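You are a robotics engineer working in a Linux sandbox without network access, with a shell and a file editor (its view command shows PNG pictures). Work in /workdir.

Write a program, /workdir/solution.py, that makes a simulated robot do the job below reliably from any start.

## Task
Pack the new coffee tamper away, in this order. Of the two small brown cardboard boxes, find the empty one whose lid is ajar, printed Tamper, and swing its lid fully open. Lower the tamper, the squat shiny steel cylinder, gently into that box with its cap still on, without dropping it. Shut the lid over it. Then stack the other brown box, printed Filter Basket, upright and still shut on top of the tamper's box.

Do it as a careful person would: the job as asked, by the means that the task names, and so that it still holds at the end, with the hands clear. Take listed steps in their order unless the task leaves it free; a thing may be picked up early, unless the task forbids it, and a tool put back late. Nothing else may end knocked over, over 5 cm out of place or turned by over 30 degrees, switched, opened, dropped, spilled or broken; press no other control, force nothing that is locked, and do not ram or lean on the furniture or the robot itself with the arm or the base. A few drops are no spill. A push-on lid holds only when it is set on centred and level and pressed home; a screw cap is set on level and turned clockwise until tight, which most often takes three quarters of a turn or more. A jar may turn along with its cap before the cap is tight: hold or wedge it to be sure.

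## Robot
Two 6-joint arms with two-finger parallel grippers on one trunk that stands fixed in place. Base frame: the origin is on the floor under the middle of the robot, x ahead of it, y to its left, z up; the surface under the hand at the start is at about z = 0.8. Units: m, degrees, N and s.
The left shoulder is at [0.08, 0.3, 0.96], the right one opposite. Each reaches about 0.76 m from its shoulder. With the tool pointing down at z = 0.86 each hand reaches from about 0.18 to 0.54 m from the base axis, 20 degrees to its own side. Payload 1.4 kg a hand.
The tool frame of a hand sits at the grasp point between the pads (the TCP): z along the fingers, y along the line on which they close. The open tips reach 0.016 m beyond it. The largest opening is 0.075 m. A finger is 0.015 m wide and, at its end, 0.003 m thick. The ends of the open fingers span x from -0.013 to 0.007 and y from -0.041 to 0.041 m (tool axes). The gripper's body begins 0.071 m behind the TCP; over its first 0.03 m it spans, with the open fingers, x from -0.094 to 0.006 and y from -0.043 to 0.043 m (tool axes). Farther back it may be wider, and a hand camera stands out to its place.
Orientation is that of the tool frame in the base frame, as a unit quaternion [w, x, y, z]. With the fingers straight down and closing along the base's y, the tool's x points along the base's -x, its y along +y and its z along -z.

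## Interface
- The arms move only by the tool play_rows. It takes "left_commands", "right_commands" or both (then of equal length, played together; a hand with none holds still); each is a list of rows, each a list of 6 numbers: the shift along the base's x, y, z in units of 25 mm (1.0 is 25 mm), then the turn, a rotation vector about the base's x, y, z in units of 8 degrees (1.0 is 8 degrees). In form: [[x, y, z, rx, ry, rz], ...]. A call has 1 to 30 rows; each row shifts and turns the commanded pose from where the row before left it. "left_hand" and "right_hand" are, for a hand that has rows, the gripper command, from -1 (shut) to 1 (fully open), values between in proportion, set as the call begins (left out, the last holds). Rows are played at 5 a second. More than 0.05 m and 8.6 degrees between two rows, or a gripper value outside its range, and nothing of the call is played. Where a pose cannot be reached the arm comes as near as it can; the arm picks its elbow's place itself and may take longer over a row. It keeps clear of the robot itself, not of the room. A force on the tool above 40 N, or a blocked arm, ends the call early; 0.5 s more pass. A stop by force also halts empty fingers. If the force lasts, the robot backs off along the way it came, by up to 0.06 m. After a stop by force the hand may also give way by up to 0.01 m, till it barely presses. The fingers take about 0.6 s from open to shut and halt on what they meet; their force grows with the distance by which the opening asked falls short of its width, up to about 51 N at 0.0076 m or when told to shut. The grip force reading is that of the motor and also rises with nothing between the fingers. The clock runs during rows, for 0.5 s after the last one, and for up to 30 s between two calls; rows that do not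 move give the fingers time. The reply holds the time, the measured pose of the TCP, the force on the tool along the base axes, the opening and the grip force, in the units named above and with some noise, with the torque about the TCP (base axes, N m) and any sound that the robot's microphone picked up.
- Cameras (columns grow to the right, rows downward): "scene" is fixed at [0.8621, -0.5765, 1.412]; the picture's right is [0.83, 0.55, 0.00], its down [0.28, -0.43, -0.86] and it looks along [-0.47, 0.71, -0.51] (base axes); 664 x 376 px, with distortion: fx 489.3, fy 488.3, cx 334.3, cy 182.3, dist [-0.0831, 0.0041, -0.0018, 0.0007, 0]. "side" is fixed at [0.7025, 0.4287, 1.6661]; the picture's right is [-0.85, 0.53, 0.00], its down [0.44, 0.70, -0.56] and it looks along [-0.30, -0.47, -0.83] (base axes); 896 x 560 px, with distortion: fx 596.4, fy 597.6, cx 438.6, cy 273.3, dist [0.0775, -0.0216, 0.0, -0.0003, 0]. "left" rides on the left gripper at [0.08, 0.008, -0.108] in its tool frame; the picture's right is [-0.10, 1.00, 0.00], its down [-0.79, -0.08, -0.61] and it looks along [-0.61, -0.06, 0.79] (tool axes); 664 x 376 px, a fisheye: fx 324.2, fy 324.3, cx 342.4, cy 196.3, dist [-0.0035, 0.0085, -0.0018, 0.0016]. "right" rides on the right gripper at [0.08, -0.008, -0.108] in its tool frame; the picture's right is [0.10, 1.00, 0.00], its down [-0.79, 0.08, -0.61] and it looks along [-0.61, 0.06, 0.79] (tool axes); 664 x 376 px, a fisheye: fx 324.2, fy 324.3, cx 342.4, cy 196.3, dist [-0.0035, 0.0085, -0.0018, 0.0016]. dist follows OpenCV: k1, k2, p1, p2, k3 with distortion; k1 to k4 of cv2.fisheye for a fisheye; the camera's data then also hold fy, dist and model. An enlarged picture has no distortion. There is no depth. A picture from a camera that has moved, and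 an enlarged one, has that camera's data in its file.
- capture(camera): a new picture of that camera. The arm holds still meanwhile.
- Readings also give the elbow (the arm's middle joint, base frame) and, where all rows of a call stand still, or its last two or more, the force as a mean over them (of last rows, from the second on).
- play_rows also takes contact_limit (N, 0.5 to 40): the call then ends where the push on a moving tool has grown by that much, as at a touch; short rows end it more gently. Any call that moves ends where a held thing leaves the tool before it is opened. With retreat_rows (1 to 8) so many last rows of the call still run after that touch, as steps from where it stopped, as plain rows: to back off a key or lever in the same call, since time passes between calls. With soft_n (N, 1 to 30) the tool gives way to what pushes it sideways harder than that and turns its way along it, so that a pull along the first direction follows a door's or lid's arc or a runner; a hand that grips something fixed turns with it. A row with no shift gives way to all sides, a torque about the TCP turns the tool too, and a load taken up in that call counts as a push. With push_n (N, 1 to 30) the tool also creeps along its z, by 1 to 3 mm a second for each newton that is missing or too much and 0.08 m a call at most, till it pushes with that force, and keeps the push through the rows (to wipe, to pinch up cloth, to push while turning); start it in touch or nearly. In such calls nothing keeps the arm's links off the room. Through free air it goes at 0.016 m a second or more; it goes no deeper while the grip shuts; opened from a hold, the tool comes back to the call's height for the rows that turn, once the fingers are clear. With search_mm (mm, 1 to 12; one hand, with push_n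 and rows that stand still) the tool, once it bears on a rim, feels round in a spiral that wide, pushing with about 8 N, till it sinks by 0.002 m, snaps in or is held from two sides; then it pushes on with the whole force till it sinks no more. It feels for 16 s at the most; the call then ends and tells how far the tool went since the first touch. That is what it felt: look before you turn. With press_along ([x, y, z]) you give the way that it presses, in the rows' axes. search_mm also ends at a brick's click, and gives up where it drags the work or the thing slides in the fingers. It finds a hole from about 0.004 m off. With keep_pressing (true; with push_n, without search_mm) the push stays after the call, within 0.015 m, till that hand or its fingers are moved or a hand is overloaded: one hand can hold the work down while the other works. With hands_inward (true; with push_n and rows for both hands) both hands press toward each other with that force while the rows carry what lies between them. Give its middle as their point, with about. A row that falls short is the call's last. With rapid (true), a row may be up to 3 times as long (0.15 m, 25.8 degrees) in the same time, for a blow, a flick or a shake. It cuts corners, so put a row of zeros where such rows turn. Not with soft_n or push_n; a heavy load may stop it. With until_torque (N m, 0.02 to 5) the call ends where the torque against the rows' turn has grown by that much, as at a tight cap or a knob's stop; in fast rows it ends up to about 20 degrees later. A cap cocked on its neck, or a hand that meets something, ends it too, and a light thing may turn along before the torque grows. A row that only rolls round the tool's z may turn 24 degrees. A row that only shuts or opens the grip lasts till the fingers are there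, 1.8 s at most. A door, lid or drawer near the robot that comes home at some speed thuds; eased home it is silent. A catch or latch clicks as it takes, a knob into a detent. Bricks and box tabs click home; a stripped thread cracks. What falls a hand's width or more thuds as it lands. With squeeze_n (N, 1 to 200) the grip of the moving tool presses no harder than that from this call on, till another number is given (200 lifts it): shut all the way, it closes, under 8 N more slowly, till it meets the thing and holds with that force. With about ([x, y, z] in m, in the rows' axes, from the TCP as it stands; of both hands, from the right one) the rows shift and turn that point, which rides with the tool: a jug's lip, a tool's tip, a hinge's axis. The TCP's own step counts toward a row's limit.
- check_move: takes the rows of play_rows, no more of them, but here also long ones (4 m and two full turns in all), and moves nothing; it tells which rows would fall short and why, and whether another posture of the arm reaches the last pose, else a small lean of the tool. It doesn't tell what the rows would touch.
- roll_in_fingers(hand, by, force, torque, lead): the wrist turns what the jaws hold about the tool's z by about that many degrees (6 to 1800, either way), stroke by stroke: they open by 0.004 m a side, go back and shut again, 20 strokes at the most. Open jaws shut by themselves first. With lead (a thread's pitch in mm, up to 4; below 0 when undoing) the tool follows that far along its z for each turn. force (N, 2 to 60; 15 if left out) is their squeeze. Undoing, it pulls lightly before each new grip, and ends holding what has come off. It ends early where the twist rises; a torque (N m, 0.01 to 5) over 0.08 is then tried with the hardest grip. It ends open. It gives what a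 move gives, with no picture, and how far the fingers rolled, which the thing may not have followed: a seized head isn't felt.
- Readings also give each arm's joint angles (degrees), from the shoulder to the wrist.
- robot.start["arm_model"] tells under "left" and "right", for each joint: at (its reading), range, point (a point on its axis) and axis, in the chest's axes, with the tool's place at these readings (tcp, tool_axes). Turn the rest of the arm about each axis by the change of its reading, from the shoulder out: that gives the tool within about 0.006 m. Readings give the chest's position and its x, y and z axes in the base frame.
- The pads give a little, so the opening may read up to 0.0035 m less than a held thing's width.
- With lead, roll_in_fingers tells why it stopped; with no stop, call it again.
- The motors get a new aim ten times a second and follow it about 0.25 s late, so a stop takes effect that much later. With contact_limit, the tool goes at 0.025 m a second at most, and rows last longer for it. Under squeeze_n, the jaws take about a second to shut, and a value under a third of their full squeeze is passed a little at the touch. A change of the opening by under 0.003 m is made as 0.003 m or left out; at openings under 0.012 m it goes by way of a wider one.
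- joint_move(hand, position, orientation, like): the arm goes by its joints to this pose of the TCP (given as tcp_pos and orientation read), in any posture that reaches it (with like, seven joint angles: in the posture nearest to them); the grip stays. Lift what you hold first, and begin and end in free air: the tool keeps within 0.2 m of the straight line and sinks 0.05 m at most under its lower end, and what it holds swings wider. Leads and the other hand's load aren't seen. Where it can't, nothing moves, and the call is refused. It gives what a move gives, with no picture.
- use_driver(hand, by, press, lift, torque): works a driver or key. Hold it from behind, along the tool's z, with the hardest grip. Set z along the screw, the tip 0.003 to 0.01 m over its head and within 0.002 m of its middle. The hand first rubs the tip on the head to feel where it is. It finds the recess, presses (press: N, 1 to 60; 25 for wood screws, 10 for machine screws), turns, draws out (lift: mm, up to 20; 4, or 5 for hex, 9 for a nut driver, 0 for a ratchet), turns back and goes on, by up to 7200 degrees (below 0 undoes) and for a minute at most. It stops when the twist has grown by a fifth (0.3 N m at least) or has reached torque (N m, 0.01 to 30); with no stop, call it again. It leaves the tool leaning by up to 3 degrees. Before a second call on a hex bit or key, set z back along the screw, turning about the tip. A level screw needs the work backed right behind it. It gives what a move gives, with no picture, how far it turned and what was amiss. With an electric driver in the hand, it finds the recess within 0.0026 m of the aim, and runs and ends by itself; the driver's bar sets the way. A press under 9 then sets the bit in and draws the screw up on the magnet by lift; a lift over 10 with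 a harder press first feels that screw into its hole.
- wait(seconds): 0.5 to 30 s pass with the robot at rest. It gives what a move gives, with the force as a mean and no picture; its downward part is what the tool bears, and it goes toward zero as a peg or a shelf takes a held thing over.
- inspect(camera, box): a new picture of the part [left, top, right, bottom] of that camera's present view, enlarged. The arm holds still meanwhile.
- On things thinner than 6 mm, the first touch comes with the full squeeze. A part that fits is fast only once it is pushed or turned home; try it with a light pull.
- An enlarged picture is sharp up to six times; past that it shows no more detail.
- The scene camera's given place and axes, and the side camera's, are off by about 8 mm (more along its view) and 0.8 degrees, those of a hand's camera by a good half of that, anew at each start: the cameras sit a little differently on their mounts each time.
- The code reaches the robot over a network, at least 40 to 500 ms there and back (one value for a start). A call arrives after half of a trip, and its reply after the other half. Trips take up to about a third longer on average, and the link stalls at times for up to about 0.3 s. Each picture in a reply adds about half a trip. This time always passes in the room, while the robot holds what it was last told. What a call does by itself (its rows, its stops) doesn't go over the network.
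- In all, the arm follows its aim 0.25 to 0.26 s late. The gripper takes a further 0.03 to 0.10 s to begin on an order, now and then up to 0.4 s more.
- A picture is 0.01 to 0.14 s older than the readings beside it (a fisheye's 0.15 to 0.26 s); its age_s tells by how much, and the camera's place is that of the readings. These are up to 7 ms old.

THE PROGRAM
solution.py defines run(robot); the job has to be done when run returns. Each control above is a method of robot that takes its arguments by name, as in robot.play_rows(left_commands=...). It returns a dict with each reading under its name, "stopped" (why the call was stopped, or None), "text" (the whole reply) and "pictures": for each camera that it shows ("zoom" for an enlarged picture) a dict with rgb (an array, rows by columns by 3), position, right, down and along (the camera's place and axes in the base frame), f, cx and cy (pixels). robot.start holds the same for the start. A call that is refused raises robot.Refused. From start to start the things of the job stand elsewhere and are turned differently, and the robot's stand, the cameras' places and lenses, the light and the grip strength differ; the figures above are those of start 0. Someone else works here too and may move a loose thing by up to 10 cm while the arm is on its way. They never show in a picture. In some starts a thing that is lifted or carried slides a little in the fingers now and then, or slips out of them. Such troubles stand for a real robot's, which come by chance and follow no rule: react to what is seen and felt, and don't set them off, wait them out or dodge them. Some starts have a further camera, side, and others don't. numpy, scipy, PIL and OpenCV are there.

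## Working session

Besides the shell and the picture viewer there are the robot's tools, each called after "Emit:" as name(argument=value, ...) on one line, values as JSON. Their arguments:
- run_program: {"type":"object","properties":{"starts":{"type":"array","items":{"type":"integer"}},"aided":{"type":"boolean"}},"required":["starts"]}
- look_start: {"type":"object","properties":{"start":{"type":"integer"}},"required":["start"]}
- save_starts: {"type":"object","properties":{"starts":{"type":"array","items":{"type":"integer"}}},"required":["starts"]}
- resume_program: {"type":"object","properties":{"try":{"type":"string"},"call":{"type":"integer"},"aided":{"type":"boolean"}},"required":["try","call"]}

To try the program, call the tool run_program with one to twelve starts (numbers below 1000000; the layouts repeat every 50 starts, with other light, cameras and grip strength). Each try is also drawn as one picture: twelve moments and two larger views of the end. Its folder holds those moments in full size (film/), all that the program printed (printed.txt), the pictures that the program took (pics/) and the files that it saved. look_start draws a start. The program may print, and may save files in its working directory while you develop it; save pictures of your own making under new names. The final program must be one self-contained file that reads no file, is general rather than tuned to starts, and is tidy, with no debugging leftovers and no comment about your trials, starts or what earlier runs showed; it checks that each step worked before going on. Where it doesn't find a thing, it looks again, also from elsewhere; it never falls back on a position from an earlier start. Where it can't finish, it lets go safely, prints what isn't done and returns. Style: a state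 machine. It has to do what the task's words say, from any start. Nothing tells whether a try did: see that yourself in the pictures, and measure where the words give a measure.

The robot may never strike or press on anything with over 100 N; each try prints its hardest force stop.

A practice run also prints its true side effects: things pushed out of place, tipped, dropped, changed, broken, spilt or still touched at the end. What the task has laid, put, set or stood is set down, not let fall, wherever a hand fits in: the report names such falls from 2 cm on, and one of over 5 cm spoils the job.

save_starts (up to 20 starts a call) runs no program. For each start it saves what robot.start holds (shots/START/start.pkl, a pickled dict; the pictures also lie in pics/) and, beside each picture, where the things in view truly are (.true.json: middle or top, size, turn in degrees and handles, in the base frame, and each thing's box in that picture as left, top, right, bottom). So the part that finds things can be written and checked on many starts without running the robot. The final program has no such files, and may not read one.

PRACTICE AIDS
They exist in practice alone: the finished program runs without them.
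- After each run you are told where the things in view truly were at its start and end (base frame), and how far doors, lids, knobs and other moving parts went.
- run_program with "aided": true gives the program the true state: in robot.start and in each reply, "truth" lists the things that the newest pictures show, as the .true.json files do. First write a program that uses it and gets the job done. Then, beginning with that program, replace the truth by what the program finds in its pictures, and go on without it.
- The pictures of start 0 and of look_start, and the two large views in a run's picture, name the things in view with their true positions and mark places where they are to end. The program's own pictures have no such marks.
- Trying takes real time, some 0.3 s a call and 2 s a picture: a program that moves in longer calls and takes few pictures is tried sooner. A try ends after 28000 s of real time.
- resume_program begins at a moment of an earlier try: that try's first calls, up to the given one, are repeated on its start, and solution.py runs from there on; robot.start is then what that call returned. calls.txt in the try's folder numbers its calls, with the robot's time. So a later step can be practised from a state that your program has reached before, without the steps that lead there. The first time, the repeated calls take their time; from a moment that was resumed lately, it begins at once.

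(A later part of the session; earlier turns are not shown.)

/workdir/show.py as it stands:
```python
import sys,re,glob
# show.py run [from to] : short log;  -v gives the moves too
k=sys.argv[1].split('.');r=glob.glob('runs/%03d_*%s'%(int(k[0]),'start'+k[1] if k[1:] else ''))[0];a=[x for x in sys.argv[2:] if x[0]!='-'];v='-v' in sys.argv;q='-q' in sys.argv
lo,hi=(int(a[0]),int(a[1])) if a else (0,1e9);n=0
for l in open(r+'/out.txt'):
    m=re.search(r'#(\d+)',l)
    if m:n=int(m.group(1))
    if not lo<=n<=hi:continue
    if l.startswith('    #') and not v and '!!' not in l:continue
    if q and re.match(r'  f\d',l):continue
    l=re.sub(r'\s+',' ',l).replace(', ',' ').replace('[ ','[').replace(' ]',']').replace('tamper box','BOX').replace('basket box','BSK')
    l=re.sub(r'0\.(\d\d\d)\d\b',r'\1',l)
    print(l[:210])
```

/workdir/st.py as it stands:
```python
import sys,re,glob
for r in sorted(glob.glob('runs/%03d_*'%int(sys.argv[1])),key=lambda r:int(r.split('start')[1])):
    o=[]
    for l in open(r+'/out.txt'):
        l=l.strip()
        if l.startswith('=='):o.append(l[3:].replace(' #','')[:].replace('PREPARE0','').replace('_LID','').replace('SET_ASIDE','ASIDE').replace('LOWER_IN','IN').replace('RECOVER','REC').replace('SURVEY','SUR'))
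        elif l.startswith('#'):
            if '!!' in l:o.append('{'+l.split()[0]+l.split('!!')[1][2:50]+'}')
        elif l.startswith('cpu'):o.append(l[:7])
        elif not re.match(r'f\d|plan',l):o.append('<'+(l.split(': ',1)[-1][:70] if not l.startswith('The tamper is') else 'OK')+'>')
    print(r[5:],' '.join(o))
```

Emit:
run_program(starts=[8,13,140,146,123,119,14,15,16,17,21,22], aided=true)

```text
start 8: the program ran to its end; ended at 398 s after 220 calls; force stops 0; side effects: none; picture: runs/023_start8/film.png
truly, at the start (base frame, m): tamper box lid middle [0.52, -0.158, 0.894], turned to 44.3 degrees (shut 0.0, open 150.0); coffee tamper middle [0.651, 0.058, 0.845], turned -70.0 degrees; tamper box middle [0.525, -0.157, 0.834], turned -82.0 degrees; basket box middle [0.519, 0.284, 0.832], turned 29.0 degrees; basket box lid middle [0.517, 0.288, 0.864], turned to -0.0 degrees (shut 0.0, open 150.0); tamping mat middle [0.56, -0.33, 0.803], turned -86.0 degrees; espresso cup middle [0.525, 0.51, 0.828], turned 180.0 degrees; kitchen scale middle [0.58, -0.56, 0.809], turned -90.0 degrees; kitchen scale tare button middle [0.494, -0.615, 0.819], slid to -0.0 (shut 0.0, open 0.002); milk pitcher middle [0.651, 0.485, 0.847], turned 60.0 degrees; espresso cup middle [0.54, 0.6, 0.828], turned 110.0 degrees; bubble wrap middle [0.644, 0.081, 0.803], its own corners [[0.595, 0.178, 0.809], [0.597, -0.017, 0.809], [0.703, -0.02, 0.803], [0.695, 0.179, 0.803]], 100% lying open; teaspoon middle [0.715, -0.36, 0.807], turned -10.0 degrees; tamper cap middle [0.651, 0.058, 0.818], turned -70.0 degrees; sugar bowl middle [0.74, -0.445, 0.82], turned -90.0 degrees; latte cup middle [0.756, 0.071, 0.839], turned -90.0 degrees
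truly, at the end (base frame, m): tamper box lid middle [0.528, -0.154, 0.868], turned to -0.0 degrees (shut 0.0, open 150.0); tamper box middle [0.524, -0.155, 0.834], turned -79.0 degrees; basket box middle [0.527, -0.153, 0.901], turned -73.0 degrees; basket box lid middle [0.531, -0.152, 0.934], turned to -0.0 degrees (shut 0.0, open 150.0); tamping mat middle [0.56, -0.33, 0.803], turned -86.0 degrees; espresso cup middle [0.525, 0.51, 0.828], turned 180.0 degrees; kitchen scale tare button middle [0.494, -0.615, 0.819], slid to -0.0 (shut 0.0, open 0.002); kitchen scale middle [0.58, -0.56, 0.809], turned -90.0 degrees
truly, parts that move: tamper box lid turns from 0 (shut) to 150 (open) degrees: 44.3 at the start, -0 to 150 on the way, -0 at the end; basket box lid turns from 0 (shut) to 150 (open) degrees: -0 at the start, -0 to -0 on the way, -0 at the end; kitchen scale tare button slides from 0 (shut) to 2 (open) mm: -0 at the start, -0 to -0 on the way, -0 at the end; brew lever turns from 0 (shut) to 62 (open) degrees: -0 at the start, -0 to -0 on the way, -0 at the end; steam wand turns from 0 (shut) to 55 (open) degrees: -0 at the start, -0 to -0 on the way, -0 at the end; piston rod slides from 0 (shut) to 36 (open) mm: -0 at the start, -0 to -0 on the way, -0 at the end

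start 13: the program ran to its end; ended at 239 s after 134 calls; force stops 0; side effects: tamper box was pushed out of place; tamper is still touched; picture: runs/023_start13/film.png
truly, at the start (base frame, m): tamper box lid middle [0.522, -0.189, 0.894], turned to 44.3 degrees (shut 0.0, open 150.0); coffee tamper middle [0.751, 0.058, 0.845], turned -70.0 degrees; tamper box middle [0.527, -0.188, 0.834], turned -83.0 degrees; basket box middle [0.79, 0.237, 0.832], turned 104.0 degrees; tamping mat middle [0.66, -0.33, 0.803], turned -86.0 degrees; espresso cup middle [0.625, 0.51, 0.828], turned 180.0 degrees; kitchen scale tare button middle [0.594, -0.615, 0.819], slid to -0.0 (shut 0.0, open 0.002); espresso cup middle [0.64, 0.6, 0.828], turned 110.0 degrees; kitchen scale middle [0.68, -0.56, 0.809], turned -90.0 degrees; basket box lid middle [0.786, 0.236, 0.864], turned to -0.0 degrees (shut 0.0, open 150.0); milk pitcher middle [0.751, 0.485, 0.847], turned 60.0 degrees; bubble wrap middle [0.744, 0.081, 0.803], its own corners [[0.695, 0.178, 0.809], [0.697, -0.017, 0.809], [0.803, -0.02, 0.803], [0.795, 0.179, 0.803]], 100% lying open; tamper cap middle [0.751, 0.058, 0.818], turned -70.0 degrees; teaspoon middle [0.815, -0.36, 0.807], turned -10.0 degrees
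truly, at the end (base frame, m): tamper box lid middle [0.598, -0.188, 0.888], turned to 149.4 degrees (shut 0.0, open 150.0); coffee tamper middle [0.507, -0.406, 0.969], turned -93.0 degrees; tamper box middle [0.661, -0.19, 0.834], turned -93.0 degrees; basket box middle [0.79, 0.237, 0.832], turned 104.0 degrees; tamper cap middle [0.507, -0.405, 0.941], turned -93.0 degrees; tamping mat middle [0.66, -0.33, 0.803], turned -86.0 degrees; kitchen scale tare button middle [0.594, -0.615, 0.819], slid to -0.0 (shut 0.0, open 0.002); kitchen scale middle [0.68, -0.56, 0.809], turned -90.0 degrees; sugar bowl middle [0.84, -0.445, 0.82], turned -90.0 degrees; teaspoon middle [0.815, -0.36, 0.807], turned -10.0 degrees; sponge middle [0.67, -0.72, 0.816]; espresso cup middle [0.625, 0.51, 0.828], turned 180.0 degrees
truly, parts that move: tamper box lid turns from 0 (shut) to 150 (open) degrees: 44.3 at the start, 44.3 to 150 on the way, 149.4 at the end; kitchen scale tare button slides from 0 (shut) to 2 (open) mm: -0 at the start, -0 to -0 on the way, -0 at the end; basket box lid turns from 0 (shut) to 150 (open) degrees: -0 at the start, -0 to -0 on the way, -0 at the end

start 140: the program ran to its end; ended at 256 s after 149 calls; force stops 0; side effects: none; picture: runs/023_start140/film.png
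truly, at the start (base frame, m): tamper box lid middle [0.455, -0.189, 0.894], turned to 44.3 degrees (shut 0.0, open 150.0); coffee tamper middle [0.701, -0.042, 0.845], turned -70.0 degrees; tamper box middle [0.46, -0.19, 0.834], turned -101.0 degrees; basket box middle [0.68, 0.246, 0.832], turned 75.0 degrees; espresso cup middle [0.575, 0.41, 0.828], turned 180.0 degrees; tamping mat middle [0.61, -0.43, 0.803], turned -86.0 degrees; espresso cup middle [0.59, 0.5, 0.828], turned 110.0 degrees; basket box lid middle [0.676, 0.247, 0.864], turned to -0.0 degrees (shut 0.0, open 150.0); milk pitcher middle [0.701, 0.385, 0.847], turned 60.0 degrees; tamper cap middle [0.701, -0.042, 0.818], turned -70.0 degrees; bubble wrap middle [0.694, -0.019, 0.803], its own corners [[0.645, 0.078, 0.809], [0.647, -0.117, 0.809], [0.753, -0.12, 0.803], [0.745, 0.079, 0.803]], 100% lying open; teaspoon middle [0.765, -0.46, 0.807], turned -10.0 degrees; kitchen scale middle [0.63, -0.66, 0.809], turned -90.0 degrees; brew lever middle [0.647, 0.62, 1.048], turned to -0.0 degrees (shut 0.0, open 62.0); kitchen scale tare button middle [0.544, -0.715, 0.819], slid to -0.0 (shut 0.0, open 0.002)
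truly, at the end (base frame, m): tamper box lid middle [0.455, -0.189, 0.894], turned to 44.3 degrees (shut 0.0, open 150.0); coffee tamper middle [0.701, -0.042, 0.845], turned -70.0 degrees; tamper box middle [0.46, -0.19, 0.834], turned -101.0 degrees; basket box middle [0.68, 0.246, 0.832], turned 75.0 degrees; espresso cup middle [0.575, 0.41, 0.828], turned 180.0 degrees; espresso cup middle [0.59, 0.5, 0.828], turned 110.0 degrees; tamping mat middle [0.61, -0.43, 0.803], turned -86.0 degrees; basket box lid middle [0.676, 0.247, 0.864], turned to -0.0 degrees (shut 0.0, open 150.0)
truly, parts that move: tamper box lid turns from 0 (shut) to 150 (open) degrees: 44.3 at the start, 44.3 to 44.3 on the way, 44.3 at the end; basket box lid turns from 0 (shut) to 150 (open) degrees: -0 at the start, -0 to -0 on the way, -0 at the end; brew lever turns from 0 (shut) to 62 (open) degrees: -0 at the start, -0 to -0 on the way, -0 at the end; kitchen scale tare button slides from 0 (shut) to 2 (open) mm: -0 at the start, -0 to -0 on the way, -0 at the end

start 146: the program ran to its end; ended at 270 s after 145 calls; force stops 0; side effects: none; picture: runs/023_start146/film.png
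truly, at the start (base frame, m): tamper box lid middle [0.446, -0.187, 0.894], turned to 44.3 degrees (shut 0.0, open 150.0); coffee tamper middle [0.701, 0.008, 0.845], turned -70.0 degrees; tamper box middle [0.442, -0.184, 0.834], turned 54.0 degrees; basket box middle [0.774, 0.251, 0.832], turned -95.0 degrees; tamping mat middle [0.61, -0.38, 0.803], turned -86.0 degrees; espresso cup middle [0.575, 0.46, 0.828], turned 180.0 degrees; espresso cup middle [0.59, 0.55, 0.828], turned 110.0 degrees; milk pitcher middle [0.701, 0.435, 0.847], turned 60.0 degrees; basket box lid middle [0.778, 0.251, 0.864], turned to -0.0 degrees (shut 0.0, open 150.0); kitchen scale middle [0.63, -0.61, 0.809], turned -90.0 degrees; kitchen scale tare button middle [0.544, -0.665, 0.819], slid to -0.0 (shut 0.0, open 0.002); bubble wrap middle [0.694, 0.031, 0.803], its own corners [[0.645, 0.128, 0.809], [0.647, -0.067, 0.809], [0.753, -0.07, 0.803], [0.745, 0.129, 0.803]], 100% lying open; teaspoon middle [0.765, -0.41, 0.807], turned -10.0 degrees; tamper cap middle [0.701, 0.008, 0.818], turned -70.0 degrees; sugar bowl middle [0.79, -0.495, 0.82], turned -90.0 degrees
truly, at the end (base frame, m): tamper box lid middle [0.442, -0.182, 0.868], turned to -0.0 degrees (shut 0.0, open 150.0); tamper box middle [0.445, -0.185, 0.834], turned 54.0 degrees; basket box middle [0.451, -0.19, 0.901], turned -128.0 degrees; basket box lid middle [0.455, -0.193, 0.934], turned to 0.0 degrees (shut 0.0, open 150.0); espresso cup middle [0.575, 0.46, 0.828], turned 180.0 degrees; tamping mat middle [0.61, -0.38, 0.803], turned -86.0 degrees; espresso cup middle [0.59, 0.55, 0.828], turned 110.0 degrees
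truly, parts that move: tamper box lid turns from 0 (shut) to 150 (open) degrees: 44.3 at the start, -0 to 150 on the way, -0 at the end; basket box lid turns from 0 (shut) to 150 (open) degrees: -0 at the start, -0 to 0.2 on the way, 0 at the end; kitchen scale tare button slides from 0 (shut) to 2 (open) mm: -0 at the start, -0 to -0 on the way, -0 at the end; steam wand turns from 0 (shut) to 55 (open) degrees: -0 at the start, -0 to -0 on the way, -0 at the end; steam knob turns from 0 (shut) to 120 (open) degrees: 0 at the start, 0 to 0 on the way, 0 at the end

start 123: the program ran to its end; ended at 290 s after 167 calls; force stops 0; side effects: none; picture: runs/023_start123/film.png
truly, at the start (base frame, m): tamper box lid middle [0.428, -0.11, 0.894], turned to 44.3 degrees (shut 0.0, open 150.0); coffee tamper middle [0.751, 0.058, 0.845], turned -70.0 degrees; tamper box middle [0.423, -0.113, 0.834], turned 118.0 degrees; basket box middle [0.72, 0.351, 0.832], turned 70.0 degrees; tamping mat middle [0.66, -0.33, 0.803], turned -86.0 degrees; espresso cup middle [0.625, 0.51, 0.828], turned 180.0 degrees; basket box lid middle [0.716, 0.353, 0.864], turned to -0.0 degrees (shut 0.0, open 150.0); kitchen scale tare button middle [0.594, -0.615, 0.819], slid to -0.0 (shut 0.0, open 0.002); espresso cup middle [0.64, 0.6, 0.828], turned 110.0 degrees; kitchen scale middle [0.68, -0.56, 0.809], turned -90.0 degrees; milk pitcher middle [0.751, 0.485, 0.847], turned 60.0 degrees; bubble wrap middle [0.744, 0.081, 0.803], its own corners [[0.695, 0.178, 0.809], [0.697, -0.017, 0.809], [0.803, -0.02, 0.803], [0.795, 0.179, 0.803]], 100% lying open; tamper cap middle [0.751, 0.058, 0.818], turned -70.0 degrees
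truly, at the end (base frame, m): tamper box lid middle [0.425, -0.112, 0.868], turned to -0.0 degrees (shut 0.0, open 150.0); tamper box middle [0.429, -0.11, 0.834], turned 117.0 degrees; basket box middle [0.428, -0.107, 0.901], turned 27.0 degrees; basket box lid middle [0.426, -0.103, 0.934], turned to -0.0 degrees (shut 0.0, open 150.0); tamping mat middle [0.66, -0.33, 0.803], turned -86.0 degrees; espresso cup middle [0.625, 0.51, 0.828], turned 180.0 degrees
truly, parts that move: tamper box lid turns from 0 (shut) to 150 (open) degrees: 44.3 at the start, -0 to 150 on the way, -0 at the end; basket box lid turns from 0 (shut) to 150 (open) degrees: -0 at the start, -0 to -0 on the way, -0 at the end; kitchen scale tare button slides from 0 (shut) to 2 (open) mm: -0 at the start, -0 to -0 on the way, -0 at the end; right table drawer slides from 0 (shut) to 280 (open) mm: 0 at the start, 0 to 0 on the way, 0 at the end; steam wand turns from 0 (shut) to 55 (open) degrees: -0 at the start, -0 to -0 on the way, -0 at the end; steam knob turns from 0 (shut) to 120 (open) degrees: 0 at the start, 0 to 0 on the way, 0 at the end; brew lever turns from 0 (shut) to 62 (open) degrees: -0 at the start, -0 to -0 on the way, -0 at the end

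start 119: the program ran to its end; ended at 447 s after 187 calls; force stops 0; side effects: tamper box tipped; tamper box was pushed out of place; picture: runs/023_start119/film.png
truly, at the start (base frame, m): tamper box lid middle [0.595, -0.146, 0.894], turned to 44.3 degrees (shut 0.0, open 150.0); coffee tamper middle [0.701, 0.008, 0.845], turned -70.0 degrees; tamper box middle [0.6, -0.146, 0.834], turned -85.0 degrees; basket box middle [0.728, 0.259, 0.832], turned 82.0 degrees; tamping mat middle [0.61, -0.38, 0.803], turned -86.0 degrees; espresso cup middle [0.575, 0.46, 0.828], turned 180.0 degrees; espresso cup middle [0.59, 0.55, 0.828], turned 110.0 degrees; basket box lid middle [0.724, 0.26, 0.864], turned to -0.0 degrees (shut 0.0, open 150.0); milk pitcher middle [0.701, 0.435, 0.847], turned 60.0 degrees; kitchen scale middle [0.63, -0.61, 0.809], turned -90.0 degrees; kitchen scale tare button middle [0.544, -0.665, 0.819], slid to -0.0 (shut 0.0, open 0.002); bubble wrap middle [0.694, 0.031, 0.803], its own corners [[0.645, 0.128, 0.809], [0.647, -0.067, 0.809], [0.753, -0.07, 0.803], [0.745, 0.129, 0.803]], 100% lying open; teaspoon middle [0.765, -0.41, 0.807], turned -10.0 degrees; tamper cap middle [0.701, 0.008, 0.818], turned -70.0 degrees; sugar bowl middle [0.79, -0.495, 0.82], turned -90.0 degrees
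truly, at the end (base frame, m): 
truly, parts that move: tamper box lid turns from 0 (shut) to 150 (open) degrees: 44.3 at the start, -0 to 44.3 on the way, 3.9 at the end; basket box lid turns from 0 (shut) to 150 (open) degrees: -0 at the start, -0 to -0 on the way, -0 at the end; kitchen scale tare button slides from 0 (shut) to 2 (open) mm: -0 at the start, -0 to -0 on the way, -0 at the end

start 14: the program ran to its end; ended at 291 s after 157 calls; force stops 0; side effects: none; picture: runs/023_start14/film.png
truly, at the start (base frame, m): tamper box lid middle [0.326, -0.176, 0.894], turned to 44.3 degrees (shut 0.0, open 150.0); coffee tamper middle [0.651, 0.008, 0.845], turned -70.0 degrees; tamper box middle [0.323, -0.171, 0.834], turned 28.0 degrees; basket box middle [0.687, 0.245, 0.832], turned -109.0 degrees; tamping mat middle [0.56, -0.38, 0.803], turned -86.0 degrees; espresso cup middle [0.525, 0.46, 0.828], turned 180.0 degrees; espresso cup middle [0.54, 0.55, 0.828], turned 110.0 degrees; basket box lid middle [0.691, 0.244, 0.864], turned to -0.0 degrees (shut 0.0, open 150.0); milk pitcher middle [0.651, 0.435, 0.847], turned 60.0 degrees; kitchen scale middle [0.58, -0.61, 0.809], turned -90.0 degrees; teaspoon middle [0.715, -0.41, 0.807], turned -10.0 degrees; bubble wrap middle [0.644, 0.031, 0.803], its own corners [[0.595, 0.128, 0.809], [0.597, -0.067, 0.809], [0.703, -0.07, 0.803], [0.695, 0.129, 0.803]], 100% lying open; kitchen scale tare button middle [0.494, -0.665, 0.819], slid to -0.0 (shut 0.0, open 0.002); tamper cap middle [0.651, 0.008, 0.818], turned -70.0 degrees; sugar bowl middle [0.74, -0.495, 0.82], turned -90.0 degrees
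truly, at the end (base frame, m): tamper box lid middle [0.325, -0.172, 0.868], turned to -0.0 degrees (shut 0.0, open 150.0); tamper box middle [0.327, -0.176, 0.834], turned 28.0 degrees; basket box middle [0.328, -0.183, 0.901], turned -152.0 degrees; basket box lid middle [0.33, -0.186, 0.934], turned to -0.0 degrees (shut 0.0, open 150.0); espresso cup middle [0.525, 0.46, 0.828], turned 180.0 degrees; tamping mat middle [0.56, -0.38, 0.803], turned -86.0 degrees; espresso cup middle [0.54, 0.55, 0.828], turned 110.0 degrees; milk pitcher middle [0.651, 0.435, 0.847], turned 60.0 degrees; kitchen scale tare button middle [0.494, -0.665, 0.819], slid to -0.0 (shut 0.0, open 0.002)
truly, parts that move: tamper box lid turns from 0 (shut) to 150 (open) degrees: 44.3 at the start, -0 to 150 on the way, -0 at the end; basket box lid turns from 0 (shut) to 150 (open) degrees: -0 at the start, -0 to -0 on the way, -0 at the end; kitchen scale tare button slides from 0 (shut) to 2 (open) mm: -0 at the start, -0 to -0 on the way, -0 at the end; brew lever turns from 0 (shut) to 62 (open) degrees: -0 at the start, -0 to -0 on the way, -0 at the end; steam wand turns from 0 (shut) to 55 (open) degrees: -0 at the start, -0 to -0 on the way, -0 at the end; steam knob turns from 0 (shut) to 120 (open) degrees: 0 at the start, 0 to 0 on the way, 0 at the end

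start 15: the program ran to its end; ended at 308 s after 172 calls; force stops 0; side effects: none; picture: runs/023_start15/film.png
truly, at the start (base frame, m): tamper box lid middle [0.376, -0.11, 0.894], turned to 44.3 degrees (shut 0.0, open 150.0); coffee tamper middle [0.651, 0.058, 0.845], turned -70.0 degrees; tamper box middle [0.38, -0.106, 0.834], turned -48.0 degrees; basket box middle [0.663, 0.284, 0.832], turned -104.0 degrees; tamping mat middle [0.56, -0.33, 0.803], turned -86.0 degrees; espresso cup middle [0.525, 0.51, 0.828], turned 180.0 degrees; basket box lid middle [0.667, 0.283, 0.864], turned to -0.0 degrees (shut 0.0, open 150.0); kitchen scale middle [0.58, -0.56, 0.809], turned -90.0 degrees; milk pitcher middle [0.651, 0.485, 0.847], turned 60.0 degrees; espresso cup middle [0.54, 0.6, 0.828], turned 110.0 degrees; kitchen scale tare button middle [0.494, -0.615, 0.819], slid to -0.0 (shut 0.0, open 0.002); bubble wrap middle [0.644, 0.081, 0.803], its own corners [[0.595, 0.178, 0.809], [0.597, -0.017, 0.809], [0.703, -0.02, 0.803], [0.695, 0.179, 0.803]], 100% lying open; teaspoon middle [0.715, -0.36, 0.807], turned -10.0 degrees; tamper cap middle [0.651, 0.058, 0.818], turned -70.0 degrees; sugar bowl middle [0.74, -0.445, 0.82], turned -90.0 degrees; latte cup middle [0.756, 0.071, 0.839], turned -90.0 degrees
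truly, at the end (base frame, m): tamper box lid middle [0.377, -0.11, 0.868], turned to -0.0 degrees (shut 0.0, open 150.0); tamper box middle [0.374, -0.113, 0.834], turned -50.0 degrees; basket box middle [0.375, -0.112, 0.901], turned -141.0 degrees; basket box lid middle [0.377, -0.116, 0.934], turned to -0.0 degrees (shut 0.0, open 150.0); tamping mat middle [0.56, -0.33, 0.803], turned -86.0 degrees; espresso cup middle [0.525, 0.51, 0.828], turned 180.0 degrees; kitchen scale tare button middle [0.494, -0.615, 0.819], slid to -0.0 (shut 0.0, open 0.002); espresso cup middle [0.54, 0.6, 0.828], turned 110.0 degrees; kitchen scale middle [0.58, -0.56, 0.809], turned -90.0 degrees
truly, parts that move: tamper box lid turns from 0 (shut) to 150 (open) degrees: 44.3 at the start, -0 to 150 on the way, -0 at the end; basket box lid turns from 0 (shut) to 150 (open) degrees: -0 at the start, -0 to -0 on the way, -0 at the end; kitchen scale tare button slides from 0 (shut) to 2 (open) mm: -0 at the start, -0 to -0 on the way, -0 at the end; steam wand turns from 0 (shut) to 55 (open) degrees: -0 at the start, -0 to -0 on the way, -0 at the end

start 16: the program ran to its end; ended at 378 s after 198 calls; force stops 0; side effects: none; picture: runs/023_start16/film.png
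truly, at the start (base frame, m): tamper box lid middle [0.572, -0.117, 0.894], turned to 44.3 degrees (shut 0.0, open 150.0); coffee tamper middle [0.701, 0.008, 0.845], turned -70.0 degrees; tamper box middle [0.575, -0.112, 0.834], turned -33.0 degrees; basket box middle [0.729, 0.19, 0.832], turned -151.0 degrees; tamping mat middle [0.61, -0.38, 0.803], turned -86.0 degrees; espresso cup middle [0.575, 0.46, 0.828], turned 180.0 degrees; espresso cup middle [0.59, 0.55, 0.828], turned 110.0 degrees; milk pitcher middle [0.701, 0.435, 0.847], turned 60.0 degrees; basket box lid middle [0.731, 0.186, 0.864], turned to -0.0 degrees (shut 0.0, open 150.0); kitchen scale middle [0.63, -0.61, 0.809], turned -90.0 degrees; kitchen scale tare button middle [0.544, -0.665, 0.819], slid to -0.0 (shut 0.0, open 0.002); bubble wrap middle [0.694, 0.031, 0.803], its own corners [[0.645, 0.128, 0.809], [0.647, -0.067, 0.809], [0.753, -0.07, 0.803], [0.745, 0.129, 0.803]], 100% lying open; teaspoon middle [0.765, -0.41, 0.807], turned -10.0 degrees; tamper cap middle [0.701, 0.008, 0.818], turned -70.0 degrees; sugar bowl middle [0.79, -0.495, 0.82], turned -90.0 degrees
truly, at the end (base frame, m): tamper box lid middle [0.579, -0.108, 0.868], turned to -0.0 degrees (shut 0.0, open 150.0); tamper box middle [0.576, -0.112, 0.834], turned -33.0 degrees; basket box middle [0.573, -0.114, 0.901], turned 145.0 degrees; basket box lid middle [0.57, -0.118, 0.934], turned to -0.0 degrees (shut 0.0, open 150.0); espresso cup middle [0.575, 0.46, 0.828], turned 180.0 degrees; tamping mat middle [0.61, -0.38, 0.803], turned -86.0 degrees; espresso cup middle [0.59, 0.55, 0.828], turned 110.0 degrees
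truly, parts that move: tamper box lid turns from 0 (shut) to 150 (open) degrees: 44.3 at the start, -0 to 150 on the way, -0 at the end; basket box lid turns from 0 (shut) to 150 (open) degrees: -0 at the start, -0 to -0 on the way, -0 at the end; kitchen scale tare button slides from 0 (shut) to 2 (open) mm: -0 at the start, -0 to -0 on the way, -0 at the end; steam wand turns from 0 (shut) to 55 (open) degrees: -0 at the start, -0 to -0 on the way, -0 at the end

start 17: the program ran to its end; ended at 305 s after 156 calls; force stops 0; side effects: none; picture: runs/023_start17/film.png
truly, at the start (base frame, m): tamper box lid middle [0.447, -0.219, 0.894], turned to 44.3 degrees (shut 0.0, open 150.0); coffee tamper middle [0.701, 0.008, 0.845], turned -70.0 degrees; tamper box middle [0.45, -0.215, 0.834], turned -37.0 degrees; basket box middle [0.758, 0.267, 0.832], turned 96.0 degrees; tamping mat middle [0.61, -0.38, 0.803], turned -86.0 degrees; espresso cup middle [0.575, 0.46, 0.828], turned 180.0 degrees; espresso cup middle [0.59, 0.55, 0.828], turned 110.0 degrees; milk pitcher middle [0.701, 0.435, 0.847], turned 60.0 degrees; basket box lid middle [0.754, 0.267, 0.864], turned to -0.0 degrees (shut 0.0, open 150.0); kitchen scale middle [0.63, -0.61, 0.809], turned -90.0 degrees; kitchen scale tare button middle [0.544, -0.665, 0.819], slid to -0.0 (shut 0.0, open 0.002); bubble wrap middle [0.694, 0.031, 0.803], its own corners [[0.645, 0.128, 0.809], [0.647, -0.067, 0.809], [0.753, -0.07, 0.803], [0.745, 0.129, 0.803]], 100% lying open; teaspoon middle [0.765, -0.41, 0.807], turned -10.0 degrees; tamper cap middle [0.701, 0.008, 0.818], turned -70.0 degrees; sugar bowl middle [0.79, -0.495, 0.82], turned -90.0 degrees
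truly, at the end (base frame, m): tamper box lid middle [0.453, -0.213, 0.868], turned to -0.0 degrees (shut 0.0, open 150.0); tamper box middle [0.45, -0.216, 0.834], turned -37.0 degrees; basket box middle [0.447, -0.217, 0.901], turned 51.0 degrees; basket box lid middle [0.443, -0.214, 0.934], turned to -0.0 degrees (shut 0.0, open 150.0); espresso cup middle [0.575, 0.46, 0.828], turned 180.0 degrees; tamping mat middle [0.61, -0.38, 0.803], turned -86.0 degrees; espresso cup middle [0.59, 0.55, 0.828], turned 110.0 degrees
truly, parts that move: tamper box lid turns from 0 (shut) to 150 (open) degrees: 44.3 at the start, -0 to 150 on the way, -0 at the end; basket box lid turns from 0 (shut) to 150 (open) degrees: -0 at the start, -0 to -0 on the way, -0 at the end; kitchen scale tare button slides from 0 (shut) to 2 (open) mm: -0 at the start, -0 to -0 on the way, -0 at the end; steam wand turns from 0 (shut) to 55 (open) degrees: -0 at the start, -0 to -0 on the way, -0 at the end; steam knob turns from 0 (shut) to 120 (open) degrees: 0 at the start, 0 to 0 on the way, 0 at the end

start 21: the program ran to its end; ended at 296 s after 131 calls; force stops 0; side effects: none; picture: runs/023_start21/film.png
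truly, at the start (base frame, m): tamper box lid middle [0.592, -0.213, 0.894], turned to 44.3 degrees (shut 0.0, open 150.0); coffee tamper middle [0.701, 0.008, 0.845], turned -70.0 degrees; tamper box middle [0.587, -0.212, 0.834], turned 78.0 degrees; basket box middle [0.521, 0.272, 0.832], turned 156.0 degrees; basket box lid middle [0.519, 0.268, 0.864], turned to -0.0 degrees (shut 0.0, open 150.0); tamping mat middle [0.61, -0.38, 0.803], turned -86.0 degrees; espresso cup middle [0.575, 0.46, 0.828], turned 180.0 degrees; espresso cup middle [0.59, 0.55, 0.828], turned 110.0 degrees; milk pitcher middle [0.701, 0.435, 0.847], turned 60.0 degrees; kitchen scale middle [0.63, -0.61, 0.809], turned -90.0 degrees; kitchen scale tare button middle [0.544, -0.665, 0.819], slid to -0.0 (shut 0.0, open 0.002); bubble wrap middle [0.694, 0.031, 0.803], its own corners [[0.645, 0.128, 0.809], [0.647, -0.067, 0.809], [0.753, -0.07, 0.803], [0.745, 0.129, 0.803]], 100% lying open; teaspoon middle [0.765, -0.41, 0.807], turned -10.0 degrees; tamper cap middle [0.701, 0.008, 0.818], turned -70.0 degrees; sugar bowl middle [0.79, -0.495, 0.82], turned -90.0 degrees
truly, at the end (base frame, m): tamper box lid middle [0.592, -0.213, 0.894], turned to 44.3 degrees (shut 0.0, open 150.0); coffee tamper middle [0.701, 0.008, 0.845], turned -70.0 degrees; tamper box middle [0.587, -0.212, 0.834], turned 78.0 degrees; basket box middle [0.521, 0.272, 0.832], turned 156.0 degrees; basket box lid middle [0.519, 0.268, 0.864], turned to -0.0 degrees (shut 0.0, open 150.0); espresso cup middle [0.575, 0.46, 0.828], turned 180.0 degrees; tamping mat middle [0.61, -0.38, 0.803], turned -86.0 degrees; espresso cup middle [0.59, 0.55, 0.828], turned 110.0 degrees
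truly, parts that move: tamper box lid turns from 0 (shut) to 150 (open) degrees: 44.3 at the start, 44.3 to 44.3 on the way, 44.3 at the end; basket box lid turns from 0 (shut) to 150 (open) degrees: -0 at the start, -0 to -0 on the way, -0 at the end; kitchen scale tare button slides from 0 (shut) to 2 (open) mm: -0 at the start, -0 to -0 on the way, -0 at the end; brew lever turns from 0 (shut) to 62 (open) degrees: -0 at the start, -0 to -0 on the way, -0 at the end; steam wand turns from 0 (shut) to 55 (open) degrees: -0 at the start, -0 to -0 on the way, -0 at the end; piston rod slides from 0 (shut) to 36 (open) mm: -0 at the start, -0 to -0 on the way, -0 at the end

start 22: the program ran to its end; ended at 345 s after 183 calls; force stops 0; side effects: none; picture: runs/023_start22/film.png
truly, at the start (base frame, m): tamper box lid middle [0.568, -0.207, 0.894], turned to 44.3 degrees (shut 0.0, open 150.0); coffee tamper middle [0.651, -0.042, 0.845], turned -70.0 degrees; tamper box middle [0.563, -0.207, 0.834], turned 92.0 degrees; basket box middle [0.672, 0.157, 0.832], turned 140.0 degrees; espresso cup middle [0.525, 0.41, 0.828], turned 180.0 degrees; tamping mat middle [0.56, -0.43, 0.803], turned -86.0 degrees; espresso cup middle [0.54, 0.5, 0.828], turned 110.0 degrees; milk pitcher middle [0.651, 0.385, 0.847], turned 60.0 degrees; basket box lid middle [0.669, 0.154, 0.864], turned to -0.0 degrees (shut 0.0, open 150.0); tamper cap middle [0.651, -0.042, 0.818], turned -70.0 degrees; bubble wrap middle [0.644, -0.019, 0.803], its own corners [[0.595, 0.078, 0.809], [0.597, -0.117, 0.809], [0.703, -0.12, 0.803], [0.695, 0.079, 0.803]], 100% lying open; teaspoon middle [0.715, -0.46, 0.807], turned -10.0 degrees; brew lever middle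 [0.597, 0.62, 1.048], turned to -0.0 degrees (shut 0.0, open 62.0); kitchen scale middle [0.58, -0.66, 0.809], turned -90.0 degrees; sugar bowl middle [0.74, -0.545, 0.82], turned -90.0 degrees; kitchen scale tare button middle [0.494, -0.715, 0.819], slid to -0.0 (shut 0.0, open 0.002)
truly, at the end (base frame, m): tamper box lid middle [0.633, -0.207, 0.888], turned to 150.0 degrees (shut 0.0, open 150.0); coffee tamper middle [0.57, -0.203, 0.842], turned -49.0 degrees; tamper box middle [0.569, -0.205, 0.834], turned 89.0 degrees; basket box middle [0.57, -0.209, 0.902], turned 91.0 degrees; espresso cup middle [0.525, 0.41, 0.828], turned 180.0 degrees; basket box lid middle [0.563, -0.209, 0.934], turned to 0.1 degrees (shut 0.0, open 150.0); espresso cup middle [0.54, 0.5, 0.828], turned 110.0 degrees; tamping mat middle [0.56, -0.43, 0.803], turned -86.0 degrees; milk pitcher middle [0.651, 0.385, 0.847], turned 60.0 degrees; brew lever middle [0.597, 0.62, 1.048], turned to -0.0 degrees (shut 0.0, open 62.0)
truly, parts that move: tamper box lid turns from 0 (shut) to 150 (open) degrees: 44.3 at the start, 44.3 to 150 on the way, 150 at the end; basket box lid turns from 0 (shut) to 150 (open) degrees: -0 at the start, -0 to 0.1 on the way, 0.1 at the end; brew lever turns from 0 (shut) to 62 (open) degrees: -0 at the start, -0 to -0 on the way, -0 at the end; kitchen scale tare button slides from 0 (shut) to 2 (open) mm: -0 at the start, -0 to -0 on the way, -0 at the end; steam wand turns from 0 (shut) to 55 (open) degrees: -0 at the start, -0 to -0 on the way, -0 at the end; steam knob turns from 0 (shut) to 120 (open) degrees: 0 at the start, 0 to 0 on the way, 0 at the end
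```

```bash
cd /workdir; python3 st.py 23 | cut -c1-420; cat v/rand.txt | head -40
```

```text
023_start8  SUR6 OPEN15 PICK37 ASIDE53 PICK62 IN73 SHUT121 {#143'heard: thud']} PICK149 STACK161 <the tamper box isn't where it was last seen> REC164 SUR168 STACK171 <the basket box doesn't stand on the other> REC192 SUR196 CHECK216 <OK> cpu 55 
023_start13  SUR6 OPEN12 <the tamper box isn't where it was last seen> REC33 SUR37 OPEN42 PICK60 ASIDE71 PICK89 IN103 <the tamper box isn't where it was last seen> REC111 SUR114 <no place to take the tamper to> REC120 SUR123 <no place to take the tamper to> REC127 SUR130 <no place to take the tamper to> GIVE_UP134 <lower the tamper into it; shut its lid; stack the basket box on it.> <no place to take the tamper to> c
023_start14  SUR6 OPEN12 PICK29 ASIDE42 PICK61 IN73 SHUT103 PICK126 STACK137 CHECK154 <OK> cpu 22 
023_start15  SUR6 OPEN12 PICK29 ASIDE39 PICK57 IN68 SHUT118 {#138'heard: thud']} PICK143 STACK152 CHECK169 <OK> cpu 22 
023_start16  SUR6 OPEN14 PICK28 ASIDE53 PICK74 IN84 SHUT110 {#128'heard: thud']} PICK135 <something is in the way of the left hand> REC140 SUR144 SHUT148 PICK170 STACK179 CHECK195 <OK> cpu 29 
023_start17  SUR6 OPEN12 PICK27 ASIDE45 PICK62 IN71 SHUT98 PICK125 STACK136 CHECK153 <OK> cpu 20 
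023_start21  SUR6 OPEN28 <the tamper box isn't where it was last seen> REC36 SUR40 OPEN45 <the lid is not fully open> REC65 SUR69 OPEN74 <the tamper box isn't where it was last seen> REC95 SUR99 OPEN104 <the tamper box isn't where it was last seen> REC112 SUR116 OPEN121 <the tamper box isn't where it was last seen> GIVE_UP127 <open the tamper's box; lower the tamper into it; shut its lid; stack t> REC127 cpu 41 
023_start22  SUR6 OPEN12 PICK30 ASIDE42 PICK60 IN68 SHUT97 PICK127 ASIDE140 PICK153 STACK164 CHECK180 <OK> cpu 24 
023_start119  SUR6 OPEN12 {#33'heard: thud']} <the tamper box isn't where it was last seen> REC36 SUR40 PICK64 ASIDE77 PICK97 IN111 <the tamper box isn't where it was last seen> REC116 SUR119 IN131 <the tamper box isn't where it was last seen> REC133 SUR136 IN148 <the tamper box isn't where it was last seen> REC150 SUR153 IN164 <the tamper box isn't where it was last seen> GIVE_UP166 <open the tamper's box; lower the
023_start123  SUR6 OPEN12 PICK30 ASIDE53 PICK66 IN77 SHUT109 {#129'heard: thud']} PICK134 STACK146 CHECK164 <OK> cpu 23 
023_start140  SUR6 OPEN12 <the tamper box isn't where it was last seen> REC29 SUR33 OPEN38 <the tamper box isn't where it was last seen> REC55 SUR59 OPEN64 <the tamper box isn't where it was last seen> REC83 SUR87 OPEN92 <the tamper box isn't where it was last seen> REC116 SUR120 OPEN125 <the tamper box isn't where it was last seen> GIVE_UP145 <lower the tamper into it; shut its lid; stack the basket box on it.> REC1
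023_start146  SUR6 OPEN12 PICK26 ASIDE38 PICK51 IN64 SHUT89 {#106'heard: thud']} PICK112 STACK127 CHECK142 <OK> cpu 25 
45 [ 0.338 -0.231] -58 o-10 3,0 o-6 NONE
11 [ 0.602 -0.225] 11 o0 7,3 o-14 NONE
45 [ 0.456 -0.127] -58 o-8 3,1 o-3 NONE
45 [ 0.459 -0.176] -58 o-8 3,0 o-5 NONE
19 [ 0.688 -0.151] 5 o20 NONE o-10 10,0
45 [ 0.453 -0.161] -58 o-9 3,1 o-4 NONE
11 [ 0.484 -0.209] 11 o-4 3,1 o-22 NONE
45 [ 0.458 -0.117] -58 o-8 3,1 o-2 NONE
8 [ 0.606 -0.174] 8 o10 6,4 o-14 2,0
45 [ 0.316 -0.187] -58 o-12 3,0 o-2 NONE
19 [ 0.678 -0.172] 5 o21 NONE o-11 7,0
45 [ 0.402 -0.225] -58 o-10 3,0 o-6 NONE
11 [ 0.523 -0.239] 11 o-7 3,1 o-22 NONE
48 [ 0.391 -0.017] 55 o-17 NONE o-21 0
done
```

```bash
cd /workdir; python3 show.py 23.140 11 30 -v | cut -c1-175 | head -34;  python3 show.py 23.22 97 128 -v | cut -c1-175 | head -50
```

```text
 f6 #11 rec tamper [703.8 -53.1 800.] yaw -0.1 tilt [-0.3 0.5] lid 0.0 m0.76 s0.76 l0.50 v1.00 ERR [2.4 -10.6 -5.] y-0.0 l0.0 
== OPEN_LID #12 
 plan ('right' 'tilt 44' 'over -8' 0.0) 
 #13 t25 r n22 [504 -281 961] lag [1.9 -1.3 2.7] F [-5.0 2.4 -0.2] op 0.075 0.1 | B[460 -190 834]/0 L44.3 [701 -42 845]/180 
 #14 t32 r n7 [505 -0.282 962] lag [0.4 -1.1 2.1] F [-1.5 1.9 -0.2] op 0.0 10.5 | B[460 -190 834]/0 L44.3 [701 -42 845]/180 
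 f7 #15 fit BOX [456.1 -192.7 794.8] yaw -10.2 tilt [0.4 1.7] lid 43.7 m0.78 s0.78 l0.74 v1.00 ERR [-2.8 2.3 -2.8] y0.8 l-0.6 
 plan ('right' 'tilt 44' 'over -8' 0.0) 
 #16 t34 r n2 [504 -268 966] lag [0.1 -0.8 0.2] F [2.5 -1.7 -0.8] op 0.0 9.9 | B[460 -190 834]/0 L44.3 [701 -42 845]/180 
 f8 #17 fit BOX [455.8 -191.1 795.4] yaw -9.9 tilt [0.2 1.7] lid 43.7 m0.77 s0.77 l0.75 v1.00 ERR [-3.5 3.9 -2.4] y1.1 l-0.6 
 #18 t37 r n10 [509 -230 929] lag [0.8 -0.1 -0.4] F [-5.3 1.3 0.4] op 0.0 9.6 | B[460 -190 834]/0 L44.3 [701 -42 845]/180 
 f9 #19 fit BOX [456.4 -190. 795.5] yaw -10.8 tilt [0.3 1.5] lid 43.8 m0.78 s0.78 l0.73 v0.89 ERR [-2.9 3.6 -3.6] y0.2 l-0.5 
 #20 t40 r n9 [515 -208 894] lag [-0.6 0.9 -1.5] F [-1.0 -0.3 1.3] op 0.0 10.2 | B[460 -190 834]/0 L44.3 [701 -42 845]/180 
 f10 #21 fit BOX [458.5 -189.9 796.1] yaw -11.0 tilt [0.3 2.] lid 44.3 m0.78 s0.78 l0.73 v0.83 ERR [-1. 3.5 -3.5] y0.0 l-0.0 
 #22 t43 r n12 [496 -0.204 920] lag [0.4 -0.5 1.6] F [8.1 -2.8 -0.8] op 0.0 10.2 | B[460 -190 834]/0 L44.3 [701 -42 845]/180 
 #23 t45 r n8 [474 -200 939] lag [-0.5 0.1 -0.9] F [4.7 -0.4 1.1] op 0.0 10.6 | B[460 -190 834]/0 L44.3 [701 -42 845]/180 
 #24 t47 r n7 [0.449 -196 940] lag [-0.6 1.1 1.5] F [6.5 -2.2 0.1] op 0.0 10.6 | B[460 -190 834]/0 L44.3 [701 -42 845]/180 
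 #25 t49 r n7 [423 -189 932] lag [-0.1 -0.9 -0.5] F [1.5 -0.9 0.7] op 0.0 10.2 | B[460 -190 834]/0 L44.3 [701 -42 845]/180 
 #26 t51 r n7 [402 -187 911] lag [0.5 0.9 0.2] F [5.4 -1.8 -0.5] op 0.0 9.9 | B[460 -190 834]/0 L44.3 [701 -42 845]/180 
 #27 t52 r n3 [409 -186 910] lag [1.6 -1.2 1.1] F [-3.9 1.6 -0.3] op 0.0 10.1 | B[460 -190 834]/0 L44.3 [701 -42 845]/180 
 #28 t54 r n8 [404 -0.222 958] lag [0.8 1.1 0.3] F [1.2 -0.8 -1.8] op 0.0 9.8 | B[460 -190 834]/0 L44.3 [701 -42 845]/180 
 f11 #29 fit BOX [455.8 -191.6 800.2] yaw -10.5 tilt [5.1 1.6] lid 145.4 m0.20 s0.38 l0.22 v0.82 ERR [9.6 2.9 6.4] y0.5 l101.1 
OPEN_LID: the BOX isn't where it was last seen 
== RECOVER #29 
 #30 t57 r n7 [404 -223 959] lag [-0.2 1.5 -1.1] F [3.5 -0.8 -0.6] op 0.0 10.1 | B[460 -190 834]/0 L44.3 [701 -42 845]/180 
 f34 #97 fit BOX [569.7 -205.8 797.6] yaw -179.6 tilt [0.3 0.2] lid 148.6 m0.74 s0.74 l0.77 v0.79 ERR [2.3 0.6 -2.3] y-0.6 l-0.9 
 f35 #97 fit tamper [568.7 -203.3 802.3] yaw -179.6 tilt [0.1 -1.4] lid 0.0 m0.76 s0.76 l0.50 v0.49 ERR [1. -2.5 -0.] y0.0 l0.0 
== SHUT_LID #97 
 plan ('right' 'tilt 63' 'over 5' 0.075) 
 #98 t186 r n30 [0.613 -278 985] lag [-1.3 0.1 -16.2] F [2.0 -0.8 0.4] op 074 0.1 | B[568 -206 834]/0 L149.5 [672 157 832]/0 
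 #99 t187 r n3 [613 -0.279 0.971] lag [-1.4 0.5 -1.3] F [-0.1 0.0 2.0] op 074 0.0 | B[568 -206 834]/0 L149.5 [672 157 832]/0 
 f36 #100 fit BOX [567.7 -206.1 797.4] yaw -178.3 tilt [-0.3 0.2] lid 151.4 m0.82 s0.82 l0.80 v0.72 ERR [-1.2 0.5 -2.1] y0.7 l1.9 
 #101 t190 r n10 [628 -232 942] lag [1.6 -1.3 0.8] F [-2.5 0.8 1.3] op 074 0.1 | B[568 -206 834]/0 L149.5 [672 157 832]/0 
 #102 t191 r n3 [0.63 -232 938] lag [-0.6 -0.8 4.4] F [1.4 -0.9 0.3] op 074 0.1 | B[568 -206 834]/0 L149.5 [672 157 832]/0 
 #103 t192 r n3 [629 -234 942] lag [0.2 1. -0.4] F [3.1 -1.1 -2.0] op 074 0.0 | B[568 -206 834]/0 L149.5 [672 157 832]/0 
 f37 #104 fit BOX [569.1 -206.8 798.7] yaw -178.5 tilt [-1.1 0.5] lid 151.9 m0.84 s0.84 l0.79 v0.55 ERR [-1.6 0.4 0.] y0.5 l2.4 
 #105 t195 r n8 [641 -205 921] lag [-0.2 0.1 -2.2] F [5.4 -3.0 0.2] op 074 0.1 | B[568 -206 834]/0 L149.5 [672 157 832]/0 
 f38 #106 fit BOX [568.7 -205.2 798.] yaw -178.4 tilt [-1.1 0.8] lid 152.0 m0.83 s0.83 l0.77 v0.51 ERR [-1.6 2.5 -0.6] y0.6 l2.5 
 #107 t198 r n9 [619 -0.204 0.945] lag [-1.1 0.2 -3.4] F [9.6 -2.3 -1.5] op 074 0.0 | B[568 -206 834]/0 L149.5 [672 157 832]/0 
 #108 t200 r n8 [591 -205 0.956] lag [-0.2 0.8 1.8] F [5.6 -1.8 -0.5] op 074 0.0 | B[568 -206 834]/0 L149.5 [672 157 832]/0 
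 #109 t202 r n7 [566 -204 960] lag [-0.5 -1. -0.4] F [6.8 -1.6 -0.6] op 074 0.1 | B[568 -206 834]/0 L149.5 [672 157 832]/0 
 #110 t204 r n7 [546 -206 949] lag [-0.3 0.4 1.] F [4.4 -0.2 -0.3] op 074 0.1 | B[568 -206 834]/0 L149.5 [672 157 832]/0 
 #111 t206 r n7 [532 -206 935] lag [-0.1 0.1 -1.5] F [4.3 -1.5 -1.5] op 074 0.0 | B[568 -206 834]/0 L149.5 [672 157 832]/0 
 #112 t210 r n17 [521 -206 914] lag [1.3 -0.5 -0.5] F [-0.4 -0.1 1.7] op 074 0.0 | B[568 -206 834]/0 L149.5 [672 157 832]/0 
 #113 t212 r n7 [521 -206 912] lag [1. -0.5 -1.1] F [-0.6 0.6 2.4] op 074 0.0 | B[568 -206 834]/0 L149.5 [672 157 832]/0 
 #114 t214 r n7 [521 -206 909] lag [1.3 -0.1 -0.3] F [-0.7 0.8 1.4] op 074 0.0 | B[568 -206 834]/0 L149.5 [672 157 832]/0 
 #115 t216 r n7 [521 -206 906] lag [1.3 0.1 -0.3] F [0.5 0.1 1.5] op 074 0.0 | B[568 -206 834]/0 L149.5 [672 157 832]/0 
 #116 t218 r n7 [521 -206 0.905] lag [1.5 0.1 -0.9] F [0.6 0.0 1.6] op 074 0.1 | B[568 -206 834]/0 L149.5 [672 157 832]/0 
 #117 t220 r n7 [521 -206 901] lag [1.4 0. -0.3] F [-0.1 0.6 2.2] op 074 0.0 | B[568 -206 834]/0 L149.5 [672 157 832]/0 
 #118 t222 r n7 [521 -207 900] lag [1.2 0.5 -1.2] F [0.1 0.3 1.1] op 074 0.0 | B[568 -206 834]/0 L149.5 [672 157 832]/0 
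 #119 t224 r n7 [521 -207 0.898] lag [1.1 0.5 -1.4] F [-0.6 0.3 1.5] op 074 0.1 | B[568 -206 834]/0 L149.5 [672 157 832]/0 
 #120 t226 r n7 [521 -206 895] lag [1.1 0.1 -1.] F [-0.7 0.1 0.8] op 074 0.1 | B[568 -206 834]/0 L149.5 [672 157 832]/0 
 #121 t228 r n7 [521 -207 892] lag [1.3 0.5 -0.6] F [-0.2 0.6 1.6] op 074 0.2 | B[568 -206 834]/0 L149.5 [672 157 832]/0 
 #122 t230 r n7 [521 -207 889] lag [1.3 0.7 -0.8] F [-0.4 1.0 2.2] op 074 0.1 | B[568 -206 834]/0 L149.5 [672 157 832]/0 
 #123 t232 r n7 [521 -207 888] lag [1.1 0.8 -1.8] F [-0.5 0.2 1.0] op 074 0.1 | B[568 -206 834]/0 L149.5 [672 157 832]/0 
 #124 t234 r n7 [521 -207 888] lag [0.7 0.1 -0.3] F [3.0 -0.6 -2.1] op 074 0.1 | B[568 -206 834]/0 L149.5 [672 157 832]/0 
 #125 t236 r n9 [521 -205 921] lag [1.3 -1.1 -0.5] F [-0.4 0.4 -2.2] op 074 0.1 | B[568 -206 834]/0 L149.5 [672 157 832]/0 
 #126 t238 r n8 [506 -248 952] lag [-1.3 1.1 1.4] F [1.2 -0.7 -2.4] op 074 0.1 | B[568 -206 834]/0 L149.5 [672 157 832]/0 
 f39 #127 fit BOX [570.5 -204.2 795.3] yaw 180.0 tilt [0.5 1.4] lid -2.5 m0.74 s0.74 l0.67 v1.00 ERR [3.7 5.8 -3.] y-1.0 l-152.0 
== PICK #127 
 plan ('left' 52 (0.034 0.002 0.0) 270 'cost 2.0' [0.43 0.0 0.8] 'turn' 0) 
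 #128 t244 r n23 [0.269 -320 994] lag [-0. -0.3 -4.1] F [0.6 -1.4 1.3] op 074 0.1 | B[568 -206 834]/0 L149.5 [672 157 832]/0 
```

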